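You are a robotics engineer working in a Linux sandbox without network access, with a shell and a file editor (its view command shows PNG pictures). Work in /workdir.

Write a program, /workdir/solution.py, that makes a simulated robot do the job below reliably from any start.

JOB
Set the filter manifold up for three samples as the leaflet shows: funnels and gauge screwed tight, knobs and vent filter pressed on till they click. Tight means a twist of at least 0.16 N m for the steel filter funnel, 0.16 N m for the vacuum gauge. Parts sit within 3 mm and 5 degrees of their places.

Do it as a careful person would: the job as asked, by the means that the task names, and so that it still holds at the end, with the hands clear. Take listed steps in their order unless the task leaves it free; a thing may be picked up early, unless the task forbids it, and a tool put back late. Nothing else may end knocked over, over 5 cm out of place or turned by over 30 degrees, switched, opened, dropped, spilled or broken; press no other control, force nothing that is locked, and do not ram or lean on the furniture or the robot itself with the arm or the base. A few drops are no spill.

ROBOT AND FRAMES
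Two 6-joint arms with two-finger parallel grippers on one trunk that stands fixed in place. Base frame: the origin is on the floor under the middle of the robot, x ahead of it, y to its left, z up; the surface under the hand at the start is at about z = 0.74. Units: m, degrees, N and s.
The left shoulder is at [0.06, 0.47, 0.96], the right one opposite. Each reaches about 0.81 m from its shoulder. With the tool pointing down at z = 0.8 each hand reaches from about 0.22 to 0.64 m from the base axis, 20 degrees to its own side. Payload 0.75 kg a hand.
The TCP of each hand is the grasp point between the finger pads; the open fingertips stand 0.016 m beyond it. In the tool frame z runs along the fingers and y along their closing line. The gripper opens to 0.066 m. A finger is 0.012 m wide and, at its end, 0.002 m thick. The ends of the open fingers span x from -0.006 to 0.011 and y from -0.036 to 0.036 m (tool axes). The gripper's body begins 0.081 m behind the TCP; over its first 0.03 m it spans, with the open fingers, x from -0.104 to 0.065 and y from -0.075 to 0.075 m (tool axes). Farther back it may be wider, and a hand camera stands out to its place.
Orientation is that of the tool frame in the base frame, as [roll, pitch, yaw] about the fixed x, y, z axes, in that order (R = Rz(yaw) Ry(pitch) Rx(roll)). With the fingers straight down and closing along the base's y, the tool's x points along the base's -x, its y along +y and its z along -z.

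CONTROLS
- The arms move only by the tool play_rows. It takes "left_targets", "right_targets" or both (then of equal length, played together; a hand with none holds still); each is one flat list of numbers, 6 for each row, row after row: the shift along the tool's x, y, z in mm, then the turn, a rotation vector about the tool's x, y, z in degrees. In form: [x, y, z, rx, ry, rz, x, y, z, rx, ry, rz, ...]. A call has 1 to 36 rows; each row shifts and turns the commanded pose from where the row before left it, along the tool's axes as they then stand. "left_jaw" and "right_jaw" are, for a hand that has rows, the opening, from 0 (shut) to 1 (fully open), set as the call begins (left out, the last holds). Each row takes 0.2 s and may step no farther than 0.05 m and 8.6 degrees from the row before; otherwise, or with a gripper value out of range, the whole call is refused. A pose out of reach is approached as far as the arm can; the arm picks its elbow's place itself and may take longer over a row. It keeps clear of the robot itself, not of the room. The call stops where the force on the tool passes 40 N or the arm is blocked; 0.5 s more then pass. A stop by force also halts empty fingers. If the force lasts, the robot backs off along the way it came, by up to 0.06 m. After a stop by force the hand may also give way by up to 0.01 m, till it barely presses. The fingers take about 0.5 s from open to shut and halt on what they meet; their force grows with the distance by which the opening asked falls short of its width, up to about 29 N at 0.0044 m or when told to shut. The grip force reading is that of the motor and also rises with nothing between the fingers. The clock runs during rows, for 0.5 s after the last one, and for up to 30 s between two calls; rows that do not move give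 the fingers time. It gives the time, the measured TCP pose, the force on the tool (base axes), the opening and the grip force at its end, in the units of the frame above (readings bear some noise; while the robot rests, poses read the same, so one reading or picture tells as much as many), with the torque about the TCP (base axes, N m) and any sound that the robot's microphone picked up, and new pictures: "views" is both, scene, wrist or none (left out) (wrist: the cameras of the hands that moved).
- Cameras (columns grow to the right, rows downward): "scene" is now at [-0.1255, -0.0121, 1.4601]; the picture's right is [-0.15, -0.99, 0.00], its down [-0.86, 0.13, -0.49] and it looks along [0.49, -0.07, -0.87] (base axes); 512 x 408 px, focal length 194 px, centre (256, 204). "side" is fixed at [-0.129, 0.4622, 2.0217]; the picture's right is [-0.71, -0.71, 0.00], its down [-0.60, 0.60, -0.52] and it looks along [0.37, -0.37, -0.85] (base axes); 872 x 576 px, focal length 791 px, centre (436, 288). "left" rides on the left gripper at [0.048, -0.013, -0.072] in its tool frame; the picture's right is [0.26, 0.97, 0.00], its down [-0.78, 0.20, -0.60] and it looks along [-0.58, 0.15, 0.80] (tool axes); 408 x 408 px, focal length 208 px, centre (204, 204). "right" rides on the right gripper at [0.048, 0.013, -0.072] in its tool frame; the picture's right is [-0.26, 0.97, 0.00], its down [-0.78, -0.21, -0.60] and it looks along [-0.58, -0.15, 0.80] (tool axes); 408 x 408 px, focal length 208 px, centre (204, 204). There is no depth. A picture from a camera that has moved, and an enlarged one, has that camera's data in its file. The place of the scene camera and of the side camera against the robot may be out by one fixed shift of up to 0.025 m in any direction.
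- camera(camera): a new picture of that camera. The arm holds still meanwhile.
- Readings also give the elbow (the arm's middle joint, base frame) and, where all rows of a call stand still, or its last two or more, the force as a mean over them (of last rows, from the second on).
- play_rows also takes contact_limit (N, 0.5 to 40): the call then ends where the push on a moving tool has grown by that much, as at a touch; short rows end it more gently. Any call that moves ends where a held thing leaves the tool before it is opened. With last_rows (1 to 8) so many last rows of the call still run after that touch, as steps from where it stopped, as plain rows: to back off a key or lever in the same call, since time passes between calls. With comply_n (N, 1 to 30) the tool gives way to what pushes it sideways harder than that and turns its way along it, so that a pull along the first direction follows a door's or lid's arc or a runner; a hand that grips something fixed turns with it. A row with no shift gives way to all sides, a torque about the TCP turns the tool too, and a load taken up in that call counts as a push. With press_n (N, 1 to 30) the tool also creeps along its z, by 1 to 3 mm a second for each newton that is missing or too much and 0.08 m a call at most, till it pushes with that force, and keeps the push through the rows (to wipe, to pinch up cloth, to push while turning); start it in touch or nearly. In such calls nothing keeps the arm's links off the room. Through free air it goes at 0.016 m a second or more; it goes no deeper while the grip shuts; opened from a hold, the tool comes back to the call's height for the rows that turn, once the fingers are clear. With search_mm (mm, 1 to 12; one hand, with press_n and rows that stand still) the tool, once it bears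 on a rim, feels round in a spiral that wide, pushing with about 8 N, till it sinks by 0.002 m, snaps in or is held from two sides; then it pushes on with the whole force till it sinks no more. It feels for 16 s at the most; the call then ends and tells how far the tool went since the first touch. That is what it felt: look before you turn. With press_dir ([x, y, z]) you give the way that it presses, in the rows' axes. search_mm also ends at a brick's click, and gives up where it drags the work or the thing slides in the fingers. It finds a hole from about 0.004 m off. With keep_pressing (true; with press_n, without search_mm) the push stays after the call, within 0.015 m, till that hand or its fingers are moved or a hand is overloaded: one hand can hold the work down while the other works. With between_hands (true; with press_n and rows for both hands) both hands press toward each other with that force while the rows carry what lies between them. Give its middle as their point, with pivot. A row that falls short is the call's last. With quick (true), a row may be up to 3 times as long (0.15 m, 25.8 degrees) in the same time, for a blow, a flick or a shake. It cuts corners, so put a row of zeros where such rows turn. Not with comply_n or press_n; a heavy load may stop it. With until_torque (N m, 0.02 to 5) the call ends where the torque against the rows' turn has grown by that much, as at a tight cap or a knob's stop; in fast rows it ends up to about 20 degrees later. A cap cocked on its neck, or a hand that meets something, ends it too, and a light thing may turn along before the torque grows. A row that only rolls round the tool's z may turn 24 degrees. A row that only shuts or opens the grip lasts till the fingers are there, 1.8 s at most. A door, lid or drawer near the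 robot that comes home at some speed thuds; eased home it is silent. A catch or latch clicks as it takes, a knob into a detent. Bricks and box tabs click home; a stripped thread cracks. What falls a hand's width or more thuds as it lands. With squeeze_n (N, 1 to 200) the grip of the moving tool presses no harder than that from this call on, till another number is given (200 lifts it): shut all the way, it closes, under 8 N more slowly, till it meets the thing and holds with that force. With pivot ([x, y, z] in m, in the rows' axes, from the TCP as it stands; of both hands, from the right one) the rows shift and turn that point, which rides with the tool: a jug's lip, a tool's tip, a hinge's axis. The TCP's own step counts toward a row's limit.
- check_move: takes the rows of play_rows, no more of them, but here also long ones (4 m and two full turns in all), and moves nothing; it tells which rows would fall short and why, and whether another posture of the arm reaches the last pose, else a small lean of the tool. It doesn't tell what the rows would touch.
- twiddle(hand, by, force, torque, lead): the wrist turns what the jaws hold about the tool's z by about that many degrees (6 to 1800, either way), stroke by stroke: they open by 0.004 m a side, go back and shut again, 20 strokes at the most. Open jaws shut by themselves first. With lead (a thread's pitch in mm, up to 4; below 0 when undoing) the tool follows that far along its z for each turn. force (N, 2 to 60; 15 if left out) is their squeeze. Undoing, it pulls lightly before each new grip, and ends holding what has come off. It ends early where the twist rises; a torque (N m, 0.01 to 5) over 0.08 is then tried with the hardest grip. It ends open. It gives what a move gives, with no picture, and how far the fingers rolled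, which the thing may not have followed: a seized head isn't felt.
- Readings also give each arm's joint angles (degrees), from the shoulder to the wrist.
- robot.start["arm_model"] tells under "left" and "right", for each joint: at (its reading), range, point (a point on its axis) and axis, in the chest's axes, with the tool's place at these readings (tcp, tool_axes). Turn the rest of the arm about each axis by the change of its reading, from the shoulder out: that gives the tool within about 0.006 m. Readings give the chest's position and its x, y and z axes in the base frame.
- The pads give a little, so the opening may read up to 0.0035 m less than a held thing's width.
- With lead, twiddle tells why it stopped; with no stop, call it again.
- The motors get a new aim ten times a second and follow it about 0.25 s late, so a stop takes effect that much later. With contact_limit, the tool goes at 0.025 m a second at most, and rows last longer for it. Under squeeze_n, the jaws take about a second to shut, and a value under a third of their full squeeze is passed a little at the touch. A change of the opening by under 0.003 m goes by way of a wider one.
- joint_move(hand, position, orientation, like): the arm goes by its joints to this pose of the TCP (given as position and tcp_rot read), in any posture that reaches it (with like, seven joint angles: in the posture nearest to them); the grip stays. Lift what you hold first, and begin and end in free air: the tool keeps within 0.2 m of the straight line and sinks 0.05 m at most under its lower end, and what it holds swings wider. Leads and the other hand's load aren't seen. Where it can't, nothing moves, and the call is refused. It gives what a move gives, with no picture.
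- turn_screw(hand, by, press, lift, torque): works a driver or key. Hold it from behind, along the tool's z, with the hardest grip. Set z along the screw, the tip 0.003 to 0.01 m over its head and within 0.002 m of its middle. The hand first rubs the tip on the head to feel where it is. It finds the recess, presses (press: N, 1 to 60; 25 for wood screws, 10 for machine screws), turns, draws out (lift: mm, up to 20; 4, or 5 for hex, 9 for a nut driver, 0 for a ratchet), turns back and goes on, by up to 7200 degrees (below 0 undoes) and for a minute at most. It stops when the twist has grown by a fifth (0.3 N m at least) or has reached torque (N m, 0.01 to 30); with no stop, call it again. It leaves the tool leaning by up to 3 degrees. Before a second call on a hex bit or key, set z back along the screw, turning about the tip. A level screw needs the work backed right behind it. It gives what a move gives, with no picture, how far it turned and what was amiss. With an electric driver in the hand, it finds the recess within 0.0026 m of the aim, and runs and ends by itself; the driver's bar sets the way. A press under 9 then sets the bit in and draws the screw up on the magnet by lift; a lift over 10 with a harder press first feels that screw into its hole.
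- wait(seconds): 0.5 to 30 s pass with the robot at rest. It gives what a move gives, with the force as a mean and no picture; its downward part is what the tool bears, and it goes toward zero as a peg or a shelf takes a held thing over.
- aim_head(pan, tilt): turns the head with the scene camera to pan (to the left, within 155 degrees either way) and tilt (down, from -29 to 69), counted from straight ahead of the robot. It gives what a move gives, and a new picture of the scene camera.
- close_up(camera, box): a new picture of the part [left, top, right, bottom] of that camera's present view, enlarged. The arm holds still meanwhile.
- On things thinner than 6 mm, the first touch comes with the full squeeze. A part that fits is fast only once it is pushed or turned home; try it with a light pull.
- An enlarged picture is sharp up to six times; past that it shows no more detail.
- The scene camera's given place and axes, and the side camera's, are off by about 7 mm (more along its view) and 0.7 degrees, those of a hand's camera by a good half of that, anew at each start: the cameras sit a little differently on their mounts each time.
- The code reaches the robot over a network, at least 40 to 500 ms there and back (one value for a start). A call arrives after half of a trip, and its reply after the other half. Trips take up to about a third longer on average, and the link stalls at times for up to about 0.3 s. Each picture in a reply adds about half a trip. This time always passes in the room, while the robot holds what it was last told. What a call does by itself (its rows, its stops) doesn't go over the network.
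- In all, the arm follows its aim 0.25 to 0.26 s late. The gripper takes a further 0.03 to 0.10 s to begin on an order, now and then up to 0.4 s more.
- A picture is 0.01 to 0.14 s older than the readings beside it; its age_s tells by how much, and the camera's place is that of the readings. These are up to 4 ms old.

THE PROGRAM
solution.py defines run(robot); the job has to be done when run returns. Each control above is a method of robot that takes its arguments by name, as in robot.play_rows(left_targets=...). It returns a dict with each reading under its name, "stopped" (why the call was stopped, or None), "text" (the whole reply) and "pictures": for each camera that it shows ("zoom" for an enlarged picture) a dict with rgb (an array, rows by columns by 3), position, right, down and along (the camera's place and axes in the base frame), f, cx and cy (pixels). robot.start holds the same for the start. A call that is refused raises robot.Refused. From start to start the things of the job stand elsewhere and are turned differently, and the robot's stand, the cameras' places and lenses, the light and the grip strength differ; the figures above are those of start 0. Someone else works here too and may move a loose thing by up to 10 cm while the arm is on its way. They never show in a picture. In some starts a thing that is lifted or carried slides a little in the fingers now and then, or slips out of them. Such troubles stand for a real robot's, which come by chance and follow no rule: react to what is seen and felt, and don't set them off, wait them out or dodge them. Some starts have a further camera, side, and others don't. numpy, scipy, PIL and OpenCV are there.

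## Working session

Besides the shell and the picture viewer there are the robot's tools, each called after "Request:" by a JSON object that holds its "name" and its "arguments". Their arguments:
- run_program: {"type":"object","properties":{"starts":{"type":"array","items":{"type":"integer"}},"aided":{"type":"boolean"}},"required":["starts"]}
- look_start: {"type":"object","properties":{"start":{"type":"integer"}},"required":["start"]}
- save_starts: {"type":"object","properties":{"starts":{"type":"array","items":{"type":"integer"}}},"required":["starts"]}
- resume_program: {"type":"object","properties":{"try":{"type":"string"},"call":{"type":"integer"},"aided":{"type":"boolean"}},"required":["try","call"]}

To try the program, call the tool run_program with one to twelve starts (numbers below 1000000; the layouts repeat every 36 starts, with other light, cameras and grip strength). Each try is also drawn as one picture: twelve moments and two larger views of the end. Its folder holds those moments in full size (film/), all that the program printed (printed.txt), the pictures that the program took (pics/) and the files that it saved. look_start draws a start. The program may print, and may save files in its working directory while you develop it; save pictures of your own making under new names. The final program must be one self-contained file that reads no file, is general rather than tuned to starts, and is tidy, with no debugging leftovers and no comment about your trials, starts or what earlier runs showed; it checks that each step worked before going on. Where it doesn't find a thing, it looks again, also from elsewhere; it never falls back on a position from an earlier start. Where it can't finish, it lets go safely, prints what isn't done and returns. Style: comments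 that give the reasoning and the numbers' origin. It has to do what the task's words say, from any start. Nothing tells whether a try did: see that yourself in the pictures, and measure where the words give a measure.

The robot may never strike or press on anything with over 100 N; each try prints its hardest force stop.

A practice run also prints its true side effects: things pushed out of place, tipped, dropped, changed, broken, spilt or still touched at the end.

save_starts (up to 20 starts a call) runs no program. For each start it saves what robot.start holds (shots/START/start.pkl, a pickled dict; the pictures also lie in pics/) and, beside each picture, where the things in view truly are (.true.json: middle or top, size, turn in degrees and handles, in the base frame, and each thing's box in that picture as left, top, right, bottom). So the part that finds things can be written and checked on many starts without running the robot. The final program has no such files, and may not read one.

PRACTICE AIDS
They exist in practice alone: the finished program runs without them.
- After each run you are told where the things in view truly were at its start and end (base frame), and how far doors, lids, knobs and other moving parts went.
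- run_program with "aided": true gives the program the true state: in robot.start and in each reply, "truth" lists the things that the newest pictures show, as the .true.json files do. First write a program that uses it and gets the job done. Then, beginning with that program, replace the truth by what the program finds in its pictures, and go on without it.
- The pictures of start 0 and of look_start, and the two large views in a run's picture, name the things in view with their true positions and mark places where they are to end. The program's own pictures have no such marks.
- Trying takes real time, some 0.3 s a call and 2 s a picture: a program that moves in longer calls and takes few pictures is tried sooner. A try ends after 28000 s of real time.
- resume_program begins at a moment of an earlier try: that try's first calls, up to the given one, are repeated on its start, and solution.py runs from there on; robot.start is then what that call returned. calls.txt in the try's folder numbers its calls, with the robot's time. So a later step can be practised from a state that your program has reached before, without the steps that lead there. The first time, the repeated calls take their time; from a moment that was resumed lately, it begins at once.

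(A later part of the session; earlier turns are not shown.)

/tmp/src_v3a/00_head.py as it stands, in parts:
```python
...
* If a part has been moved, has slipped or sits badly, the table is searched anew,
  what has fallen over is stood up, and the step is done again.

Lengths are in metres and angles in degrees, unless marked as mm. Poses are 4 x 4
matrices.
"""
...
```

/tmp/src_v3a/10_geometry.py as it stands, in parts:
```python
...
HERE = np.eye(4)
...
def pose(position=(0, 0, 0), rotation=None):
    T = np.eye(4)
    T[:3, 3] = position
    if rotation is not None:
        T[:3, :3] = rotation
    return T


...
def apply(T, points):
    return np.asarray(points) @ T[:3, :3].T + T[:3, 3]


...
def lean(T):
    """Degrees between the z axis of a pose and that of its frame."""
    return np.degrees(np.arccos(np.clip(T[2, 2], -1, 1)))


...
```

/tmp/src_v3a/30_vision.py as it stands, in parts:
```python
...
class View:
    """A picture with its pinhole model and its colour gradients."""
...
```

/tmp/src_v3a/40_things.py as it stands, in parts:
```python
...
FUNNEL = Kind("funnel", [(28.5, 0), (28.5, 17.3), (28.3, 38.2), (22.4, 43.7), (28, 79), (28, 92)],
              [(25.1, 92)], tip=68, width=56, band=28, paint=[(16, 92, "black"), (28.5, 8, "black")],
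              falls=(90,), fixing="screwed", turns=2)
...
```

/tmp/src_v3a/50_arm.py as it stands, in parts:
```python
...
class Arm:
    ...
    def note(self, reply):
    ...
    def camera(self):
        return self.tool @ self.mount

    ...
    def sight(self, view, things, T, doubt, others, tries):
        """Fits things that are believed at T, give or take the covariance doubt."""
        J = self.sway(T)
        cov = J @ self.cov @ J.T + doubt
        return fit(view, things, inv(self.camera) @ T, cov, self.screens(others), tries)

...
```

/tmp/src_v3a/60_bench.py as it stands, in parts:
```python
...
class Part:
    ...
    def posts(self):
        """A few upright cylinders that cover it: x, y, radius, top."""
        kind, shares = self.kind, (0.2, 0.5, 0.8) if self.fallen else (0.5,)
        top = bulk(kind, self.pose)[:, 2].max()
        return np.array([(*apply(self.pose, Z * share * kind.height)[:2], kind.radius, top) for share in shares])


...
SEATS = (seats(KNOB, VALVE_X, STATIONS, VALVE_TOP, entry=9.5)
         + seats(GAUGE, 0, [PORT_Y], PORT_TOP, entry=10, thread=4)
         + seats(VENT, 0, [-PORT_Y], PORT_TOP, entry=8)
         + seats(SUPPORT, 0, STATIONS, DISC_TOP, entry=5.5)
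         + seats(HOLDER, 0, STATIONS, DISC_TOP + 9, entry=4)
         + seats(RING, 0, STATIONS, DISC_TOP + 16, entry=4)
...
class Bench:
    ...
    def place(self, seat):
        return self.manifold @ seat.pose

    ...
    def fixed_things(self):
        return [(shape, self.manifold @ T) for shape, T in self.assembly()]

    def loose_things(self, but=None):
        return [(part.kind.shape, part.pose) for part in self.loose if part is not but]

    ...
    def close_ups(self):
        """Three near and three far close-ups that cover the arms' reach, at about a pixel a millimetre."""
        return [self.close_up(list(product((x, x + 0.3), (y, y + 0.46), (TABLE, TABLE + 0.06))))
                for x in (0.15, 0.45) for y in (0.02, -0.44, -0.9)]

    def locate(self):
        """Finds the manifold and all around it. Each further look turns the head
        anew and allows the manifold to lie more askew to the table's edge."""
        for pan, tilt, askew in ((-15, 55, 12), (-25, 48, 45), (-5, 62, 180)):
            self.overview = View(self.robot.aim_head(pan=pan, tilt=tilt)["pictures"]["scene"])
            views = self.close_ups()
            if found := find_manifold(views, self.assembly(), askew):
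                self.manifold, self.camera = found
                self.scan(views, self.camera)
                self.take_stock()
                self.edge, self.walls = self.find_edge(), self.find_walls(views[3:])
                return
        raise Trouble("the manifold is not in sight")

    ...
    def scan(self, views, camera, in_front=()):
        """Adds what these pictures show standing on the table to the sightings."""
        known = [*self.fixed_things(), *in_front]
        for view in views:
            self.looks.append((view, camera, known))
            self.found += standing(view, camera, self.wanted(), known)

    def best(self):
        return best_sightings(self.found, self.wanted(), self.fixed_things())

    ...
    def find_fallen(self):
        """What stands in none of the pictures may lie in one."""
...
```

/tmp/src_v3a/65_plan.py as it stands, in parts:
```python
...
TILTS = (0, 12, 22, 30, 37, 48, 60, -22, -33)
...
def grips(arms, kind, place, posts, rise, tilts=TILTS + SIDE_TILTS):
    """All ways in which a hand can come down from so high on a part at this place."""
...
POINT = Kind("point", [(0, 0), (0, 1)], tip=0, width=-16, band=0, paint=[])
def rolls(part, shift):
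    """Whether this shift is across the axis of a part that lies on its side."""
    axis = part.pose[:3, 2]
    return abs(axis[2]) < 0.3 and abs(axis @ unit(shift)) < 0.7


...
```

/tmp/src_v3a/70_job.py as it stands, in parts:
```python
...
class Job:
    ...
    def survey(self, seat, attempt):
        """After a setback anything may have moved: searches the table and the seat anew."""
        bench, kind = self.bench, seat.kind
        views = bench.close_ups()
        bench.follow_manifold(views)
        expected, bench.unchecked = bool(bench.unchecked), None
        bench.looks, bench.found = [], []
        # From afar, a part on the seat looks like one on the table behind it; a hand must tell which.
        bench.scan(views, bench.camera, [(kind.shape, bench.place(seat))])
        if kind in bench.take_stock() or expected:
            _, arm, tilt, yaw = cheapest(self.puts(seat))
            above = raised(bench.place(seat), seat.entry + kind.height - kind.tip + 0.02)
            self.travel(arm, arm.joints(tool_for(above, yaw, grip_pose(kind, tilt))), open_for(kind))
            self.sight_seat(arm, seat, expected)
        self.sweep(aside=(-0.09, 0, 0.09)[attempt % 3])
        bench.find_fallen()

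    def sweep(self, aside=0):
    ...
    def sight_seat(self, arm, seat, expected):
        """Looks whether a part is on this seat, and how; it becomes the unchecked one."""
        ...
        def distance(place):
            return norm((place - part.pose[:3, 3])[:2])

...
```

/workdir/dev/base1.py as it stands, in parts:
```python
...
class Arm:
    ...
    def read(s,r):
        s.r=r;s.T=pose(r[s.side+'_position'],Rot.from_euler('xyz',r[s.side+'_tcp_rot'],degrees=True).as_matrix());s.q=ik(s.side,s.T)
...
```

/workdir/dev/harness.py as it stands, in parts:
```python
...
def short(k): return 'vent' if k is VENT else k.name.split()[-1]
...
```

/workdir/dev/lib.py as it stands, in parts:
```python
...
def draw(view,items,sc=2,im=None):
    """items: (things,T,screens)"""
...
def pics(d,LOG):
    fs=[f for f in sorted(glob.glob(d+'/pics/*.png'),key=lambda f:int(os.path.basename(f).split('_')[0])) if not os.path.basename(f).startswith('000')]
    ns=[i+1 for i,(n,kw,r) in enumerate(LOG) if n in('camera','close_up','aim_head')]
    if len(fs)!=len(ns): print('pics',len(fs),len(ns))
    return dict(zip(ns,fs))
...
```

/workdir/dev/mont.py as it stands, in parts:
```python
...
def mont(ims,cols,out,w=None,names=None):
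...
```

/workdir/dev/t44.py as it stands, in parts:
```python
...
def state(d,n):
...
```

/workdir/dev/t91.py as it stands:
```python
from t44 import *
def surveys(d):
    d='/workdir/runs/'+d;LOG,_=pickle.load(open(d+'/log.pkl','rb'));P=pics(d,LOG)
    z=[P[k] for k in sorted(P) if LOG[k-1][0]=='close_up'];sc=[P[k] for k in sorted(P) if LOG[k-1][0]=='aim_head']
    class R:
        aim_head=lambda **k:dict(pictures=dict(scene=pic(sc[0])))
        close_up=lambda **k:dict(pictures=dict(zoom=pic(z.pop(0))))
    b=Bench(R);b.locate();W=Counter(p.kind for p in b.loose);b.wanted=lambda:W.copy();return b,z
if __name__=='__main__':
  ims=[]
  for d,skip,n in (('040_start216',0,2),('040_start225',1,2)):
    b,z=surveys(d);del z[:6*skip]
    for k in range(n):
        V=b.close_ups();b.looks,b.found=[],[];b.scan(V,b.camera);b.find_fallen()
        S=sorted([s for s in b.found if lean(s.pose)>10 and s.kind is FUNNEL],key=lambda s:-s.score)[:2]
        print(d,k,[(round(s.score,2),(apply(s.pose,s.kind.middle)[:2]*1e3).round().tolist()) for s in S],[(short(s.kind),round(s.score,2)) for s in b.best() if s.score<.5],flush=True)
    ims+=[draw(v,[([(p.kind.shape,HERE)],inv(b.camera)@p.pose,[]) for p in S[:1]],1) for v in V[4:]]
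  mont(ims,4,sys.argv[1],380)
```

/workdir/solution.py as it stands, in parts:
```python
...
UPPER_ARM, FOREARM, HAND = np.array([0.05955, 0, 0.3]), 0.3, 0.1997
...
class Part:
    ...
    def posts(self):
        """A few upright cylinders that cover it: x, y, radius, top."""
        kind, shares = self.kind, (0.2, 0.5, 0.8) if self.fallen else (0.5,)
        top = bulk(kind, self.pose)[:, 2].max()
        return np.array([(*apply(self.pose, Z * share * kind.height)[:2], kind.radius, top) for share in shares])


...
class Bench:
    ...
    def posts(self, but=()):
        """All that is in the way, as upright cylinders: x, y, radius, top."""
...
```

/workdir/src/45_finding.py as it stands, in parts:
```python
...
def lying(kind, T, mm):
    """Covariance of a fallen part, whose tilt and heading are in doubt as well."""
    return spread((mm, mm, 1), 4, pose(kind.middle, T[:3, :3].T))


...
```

```bash
cd /workdir/dev; grep -n "PLAN" harness.py | cut -c1-260; cat t44.py | head -40; cat > t94.py <<'E'
from t91 import *
d='/workdir/runs/041_start225'
job,LOG=state(d,100);b=job.bench;P=pics(d,LOG)
print([(k,LOG[k-1][0],LOG[k-1][1].get('camera')) for k in P if 88<=k<=100])
for p in b.loose:
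    if p.fallen: print(short(p.kind),apply(p.pose,p.kind.middle),p.pose[:3,2]);part=p
arm=job.right;arm.note(next(l[2] for l in LOG[99::-1] if 'left_position' in l[2]));v=View(pic(P[100]))
others=b.fixed_things()+b.loose_things(but=part);ims=[]
for mm,tries in((5,30),(5,90),(12,90)):
    f=arm.sight(v,[(FUNNEL.shape,HERE)],part.pose,lying(FUNNEL,part.pose,mm),others,tries);print(f.share,f.surprise,apply(arm.camera@f.T,FUNNEL.middle),(arm.camera@f.T)[:3,2])
    ims.append(draw(v,[([(FUNNEL.shape,HERE)],f.T,[])],1))
mont(ims,3,'/tmp/a.png',450)
E
timeout 300 python t94.py
```

```text
70:after(Job,'plan',lambda r,job,kind,puts:r and print('#%d t=%.0f PLAN %s cost %.1f %s%d yaw %d->%d'%(SPY.n,SPY.t,short(kind),r[0],r[1].arm.side[0].upper(),r[1].tilt,r[1].yaw,r[2].yaw),r[4].pose[:2,3]*1e3,'' if r[3] is None else 'via %s'%(r[3][:2,3]*1e3),'\n 
73:after(Job,'best_view',lambda r,*a:print('   PLAN view yaw %d cost %.1f'%(r.yaw,r.cost)))
from t32 import *
def state(d,n):
    D=pickle.load(open('%s/s%04d.pkl'%(d,n),'rb'));LOG,_=pickle.load(open(d+'/log.pkl','rb'))
    class R: pass
    R.start=dict(LOG[n-1][2]) if 'left_position' in LOG[n-1][2] else dict(next(l[2] for l in LOG[n-1::-1] if 'left_position' in l[2]))
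    try: R.start['arm_model']=pickle.load(open('/workdir/shots/0/start.pkl','rb'))['arm_model']
    except Exception: pass
    job=Job(R)
    for a,s in zip(job.arms,D['arms']): a.__dict__.update(s);a.load=None
    b=job.bench;b.__dict__.update(D['bench']);b.loose=[Part(KINDS[k],T) for k,T in D['loose']];b.filled=[SEATS[i] for i in D['filled']]
    return job,LOG
if __name__=='__main__':
    d='/workdir/runs/023_start47'
    for n in (537,563,589,615):
        job,LOG=state(d,n);b=job.bench
        print(n,[(short(p.kind),(apply(p.pose,p.kind.middle)*1e3).round(),round(lean(p.pose)),p.pose[:3,2].round(2)) for p in b.loose])
    P=pics(d,LOG);ims=[]
    for n in range(514,520):
        v=View(pic(P[n]));im=draw(v,[([(p.kind.shape,HERE)],inv(b.camera)@p.pose,[]) for p in b.loose],sc=1)
        for w in v.project(apply(inv(b.camera),np.c_[b.walls,np.full(len(b.walls),TABLE)])): cv2.circle(im,tuple(w.astype(int)),2,(0,0,255),-1)
        ims.append(im)
    mont(ims[4:],2,'/tmp/a.png',700)Traceback (most recent call last):
  File "/workdir/dev/t94.py", line 3, in <module>
    job,LOG=state(d,100);b=job.bench;P=pics(d,LOG)
            ~~~~~^^^^^^^
  File "/workdir/dev/t44.py", line 3, in state
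    D=pickle.load(open('%s/s%04d.pkl'%(d,n),'rb'));LOG,_=pickle.load(open(d+'/log.pkl','rb'))
                  ~~~~^^^^^^^^^^^^^^^^^^^^^^^^^^^
FileNotFoundError: [Errno 2] No such file or directory: '/workdir/runs/041_start225/s0100.pkl'
```

```bash
cd /workdir/dev; ls ../runs/041_start225 | tr '\n' ' '; sed -i 's/state(d,100)/state(d,98)/' t94.py; timeout 300 python t94.py
```

```text
calls.txt f0011.jpg f0014.jpg f0017.jpg f0019.jpg f0023.jpg f0029.jpg f0031.jpg f0047.jpg f0051.jpg f0053.jpg f0057.jpg f0059.jpg f0063.jpg f0065.jpg f0069.jpg f0071.jpg f0075.jpg f0085.jpg f0087.jpg f0098.jpg f0100.jpg f0111.jpg f0113.jpg f0124.jpg f0126.jpg film film.png log.pkl pics printed.txt solution.py Traceback (most recent call last):
  File "/workdir/dev/t94.py", line 3, in <module>
    job,LOG=state(d,98);b=job.bench;P=pics(d,LOG)
            ~~~~~^^^^^^
  File "/workdir/dev/t44.py", line 3, in state
    D=pickle.load(open('%s/s%04d.pkl'%(d,n),'rb'));LOG,_=pickle.load(open(d+'/log.pkl','rb'))
                  ~~~~^^^^^^^^^^^^^^^^^^^^^^^^^^^
FileNotFoundError: [Errno 2] No such file or directory: '/workdir/runs/041_start225/s0098.pkl'
```

```bash
cd /workdir/runs/041_start225; python - <<'E'
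import cv2,numpy as np
ims=[cv2.imread(f) for f in ('f0071.jpg','f0075.jpg','f0087.jpg','f0100.jpg')]
ims=[cv2.resize(i,(int(i.shape[1]*450/i.shape[0]),450)) for i in ims]
cv2.imwrite('/tmp/a.png',np.hstack(ims))
E
```

```text
(no output)
```

View /tmp/a.png

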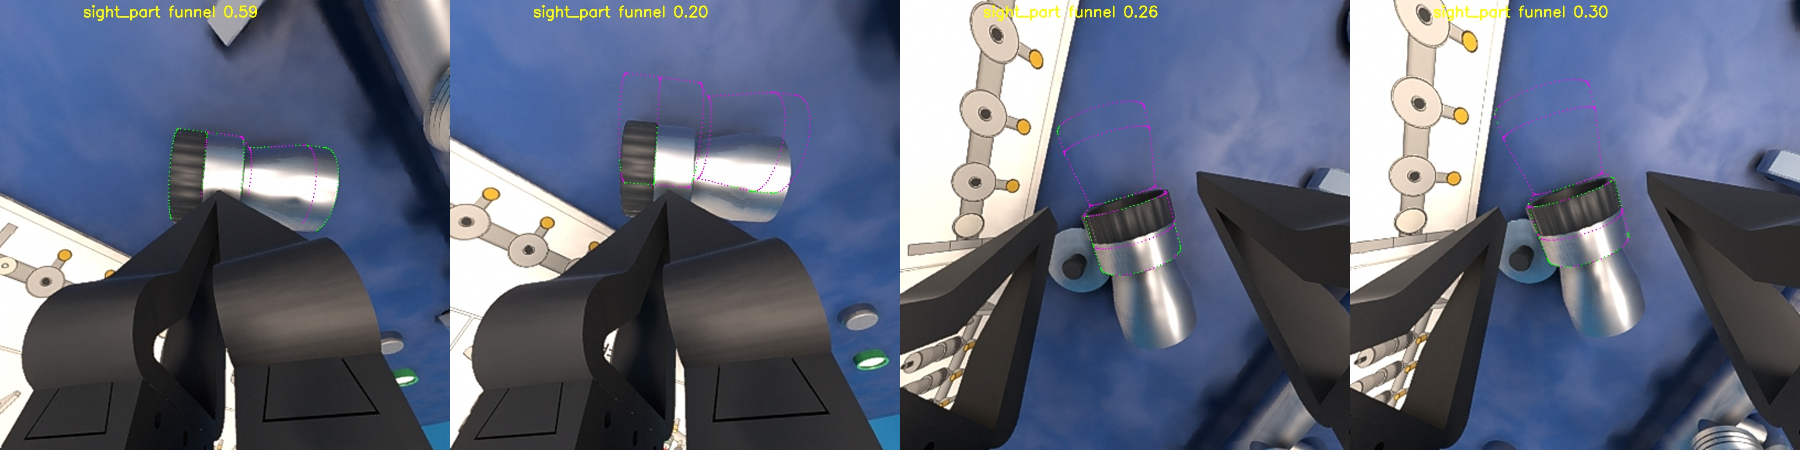

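```bash
cd /workdir/dev; cat > t93.py <<'E'
from t91 import *
b,z=surveys('041_start225');del z[:6]
for k in range(2):
  V=b.close_ups()
  for front in ([(FUNNEL.shape,b.place(SEATS[15]))],[]):
    b.looks,b.found=[],[];b.scan(V,b.camera,front);b.find_fallen()
    print(len(front),[(round(s.score,2),(apply(s.pose,s.kind.middle)*1e3).round(),s.pose[:3,2].round(2)) for s in b.best() if lean(s.pose)>10])
E
timeout 300 python t93.py
```

```text
1 [(np.float64(0.39), array([ 625., -398.,  768.]), array([ 0.61, -0.79,  0.06]))]
0 [(np.float64(0.56), array([ 588., -354.,  768.]), array([-0.64,  0.77, -0.03]))]
1 [(np.float64(0.38), array([ 622., -396.,  769.]), array([ 0.6, -0.8, -0. ]))]
0 [(np.float64(0.54), array([ 587., -353.,  768.]), array([-0.64,  0.77, -0.02]))]
```

```bash
cd /workdir; python - <<'E'
p='src/60_bench.py';s=open(p).read()
s=s.replace('''    def best(self):
''','''    def scan_anew(self, views, in_front=()):
        """Begins a new search with these pictures of the scene camera."""
        self.looks, self.found = [], []
        self.scan(views, self.camera, in_front)

    def best(self):
''').replace("                self.scan(views, self.camera)\n","                self.scan_anew(views)\n")
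s=s.replace('''        return np.array([(*apply(self.pose, Z * share * kind.height)[:2], kind.radius, top) for share in shares])
''','''        spine = apply(self.pose, np.outer(shares, Z * kind.height))
        return np.array([(x, y, kind.radius, top) for x, y, _ in spine])
''')
open(p,'w').write(s)
p='src/70_job.py';s=open(p).read()
s=s.replace('''        bench.looks, bench.found = [], []
''','').replace("bench.scan(views, bench.camera, [(kind.shape, bench.place(seat))])","bench.scan_anew(views, [(kind.shape, bench.place(seat))])")
s=s.replace('''            self.sight_seat(arm, seat, expected)
''','''            self.sight_seat(arm, seat, expected)
            if not bench.unchecked:
                bench.scan_anew(views)
''')
open(p,'w').write(s)
p='src/00_head.py';s=open(p).read()
s=s.replace('''  what has fallen over is stood up, and the step is done again.
''','''  what has fallen over is stood up, and the step is done again.
* If no hand can grip a part where it is, its neighbour is set aside, or the part
  itself is nudged out with the shut fingertips.
''')
open(p,'w').write(s)
E
./build.sh; awk 'length>110{print FILENAME": "FNR": "length": "$0}' src/*.py; sed -n 128,168p src/45_finding.py
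```

```text
src/65_plan.py: 176: 111:     first = grips(arms, POINT, start, posts if rolls(part, shift) else np.r_[posts, part.posts()], 0.05, TILTS)
src/70_job.py: 236: 111:         puts = grips(self.arms, kind, bench.place(seat), bench.posts(but=[bench.unchecked]), seat.entry + 0.02)
src/70_job.py: 324: 112:         near = [other for other in self.bench.loose if other is not part and distance(other.pose[:3, 3]) < HAND]


def fallen(view, camera, kinds, known, edge):
    """All that may be a part of these kinds lying tipped over. Each blot that is on the
    table, in reach and no known thing is tried in all the ways in which they can lie."""
    screens = [(shape, inv(camera) @ T) for shape, T in known]
    taken = covered(view, screens)
    # A funnel may have rolled against the leaflet, which is pale and far larger than any part.
    # That counts only half as table, since the glare on steel may be taken for some of it.
    leaflet = cv2.drawContours(np.zeros_like(taken), view.pale_outlines(5000), -1, 0.5, cv2.FILLED)

    def possible(place, leeway=0):
        return place[0] > edge - leeway and norm(abs(place) - SHOULDER) < REACH + leeway

    for kind in kinds:
        table = np.maximum(view.colours["table"], leaflet if kind is FUNNEL else 0)
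        colours, ground = {"table": table, "blot": np.float32(table == 0)}, np.maximum(table, taken)
        size = min(kind.radius, kind.height / 2) / MM
        blot = [(0.3 * size, size, "blot"), (0.8 * size, size, "blot")]
        lies = [(tilt, heading) for tilt in kind.falls
                for heading in (range(0, 360, 15) if tilt < 180 else [0])]
        for place in likely_places(view, camera, colours, kind.extent, blot, count=60):
            at = view.project(apply(inv(camera), place + Z * size * MM))
            # A blot's middle may be 2 cm off its part's.
            if sample(taken, at[None, None]) or not possible(place, leeway=0.02):
                continue
            rough = [match_blot(view, camera, kind, kind.resting(place, *lie), 0.8 * kind.extent, ground)
                     for lie in lies]
            least = max(0.3, 0.8 * max(match for match, _ in rough))
            for T in (T for match, T in rough if match > least):
                f = fit(view, [(kind.shape, HERE)], inv(camera) @ T, lying(kind, T, 4), screens, tries=5)
                # Steel mirrors the blue, so that even a true match may be no better than 0.6.
                # In a tie with a standing part, that one is the likelier.
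                match, _ = match_blot(view, camera, kind, camera @ f.T, 0, ground)
                score = 0.95 * outline_score(view, kind, f, screens, table) * np.sqrt(min(1, match / 0.6))
                if possible(apply(camera @ f.T, kind.middle)):
                    yield Sighting(score, kind, camera @ f.T, view, camera)


def best_sightings(found, wanted, known):
    """Takes the best of the sightings that don't contradict one another;
```

```bash
cd /workdir; python - <<'E'
p='src/65_plan.py';s=open(p).read()
s=s.replace('''    first = grips(arms, POINT, start, posts if rolls(part, shift) else np.r_[posts, part.posts()], 0.05, TILTS)
''','''    around = posts if rolls(part, shift) else np.r_[posts, part.posts()]
    first = grips(arms, POINT, start, around, 0.05, TILTS)
''')
open(p,'w').write(s)
p='src/70_job.py';s=open(p).read()
s=s.replace('''        puts = grips(self.arms, kind, bench.place(seat), bench.posts(but=[bench.unchecked]), seat.entry + 0.02)
''','''        posts = bench.posts(but=[bench.unchecked])
        puts = grips(self.arms, kind, bench.place(seat), posts, seat.entry + 0.02)
''')
s=s.replace('''        near = [other for other in self.bench.loose if other is not part and distance(other.pose[:3, 3]) < HAND]
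''','''        near = [other for other in self.bench.loose if 0 < distance(other.pose[:3, 3]) < HAND]
''')
open(p,'w').write(s)
E
./build.sh; awk 'length>110{print FILENAME": "FNR": "length}' src/*.py; grep -n "scan_anew" solution.py; cp solution.py /tmp/final_v3.py; rm -rf /tmp/src_v3; cp -r src /tmp/src_v3
```

```text
1126:                self.scan_anew(views)
1171:    def scan_anew(self, views, in_front=()):
1619:        bench.scan_anew(views, [(kind.shape, bench.place(seat))])
1626:                bench.scan_anew(views)
```

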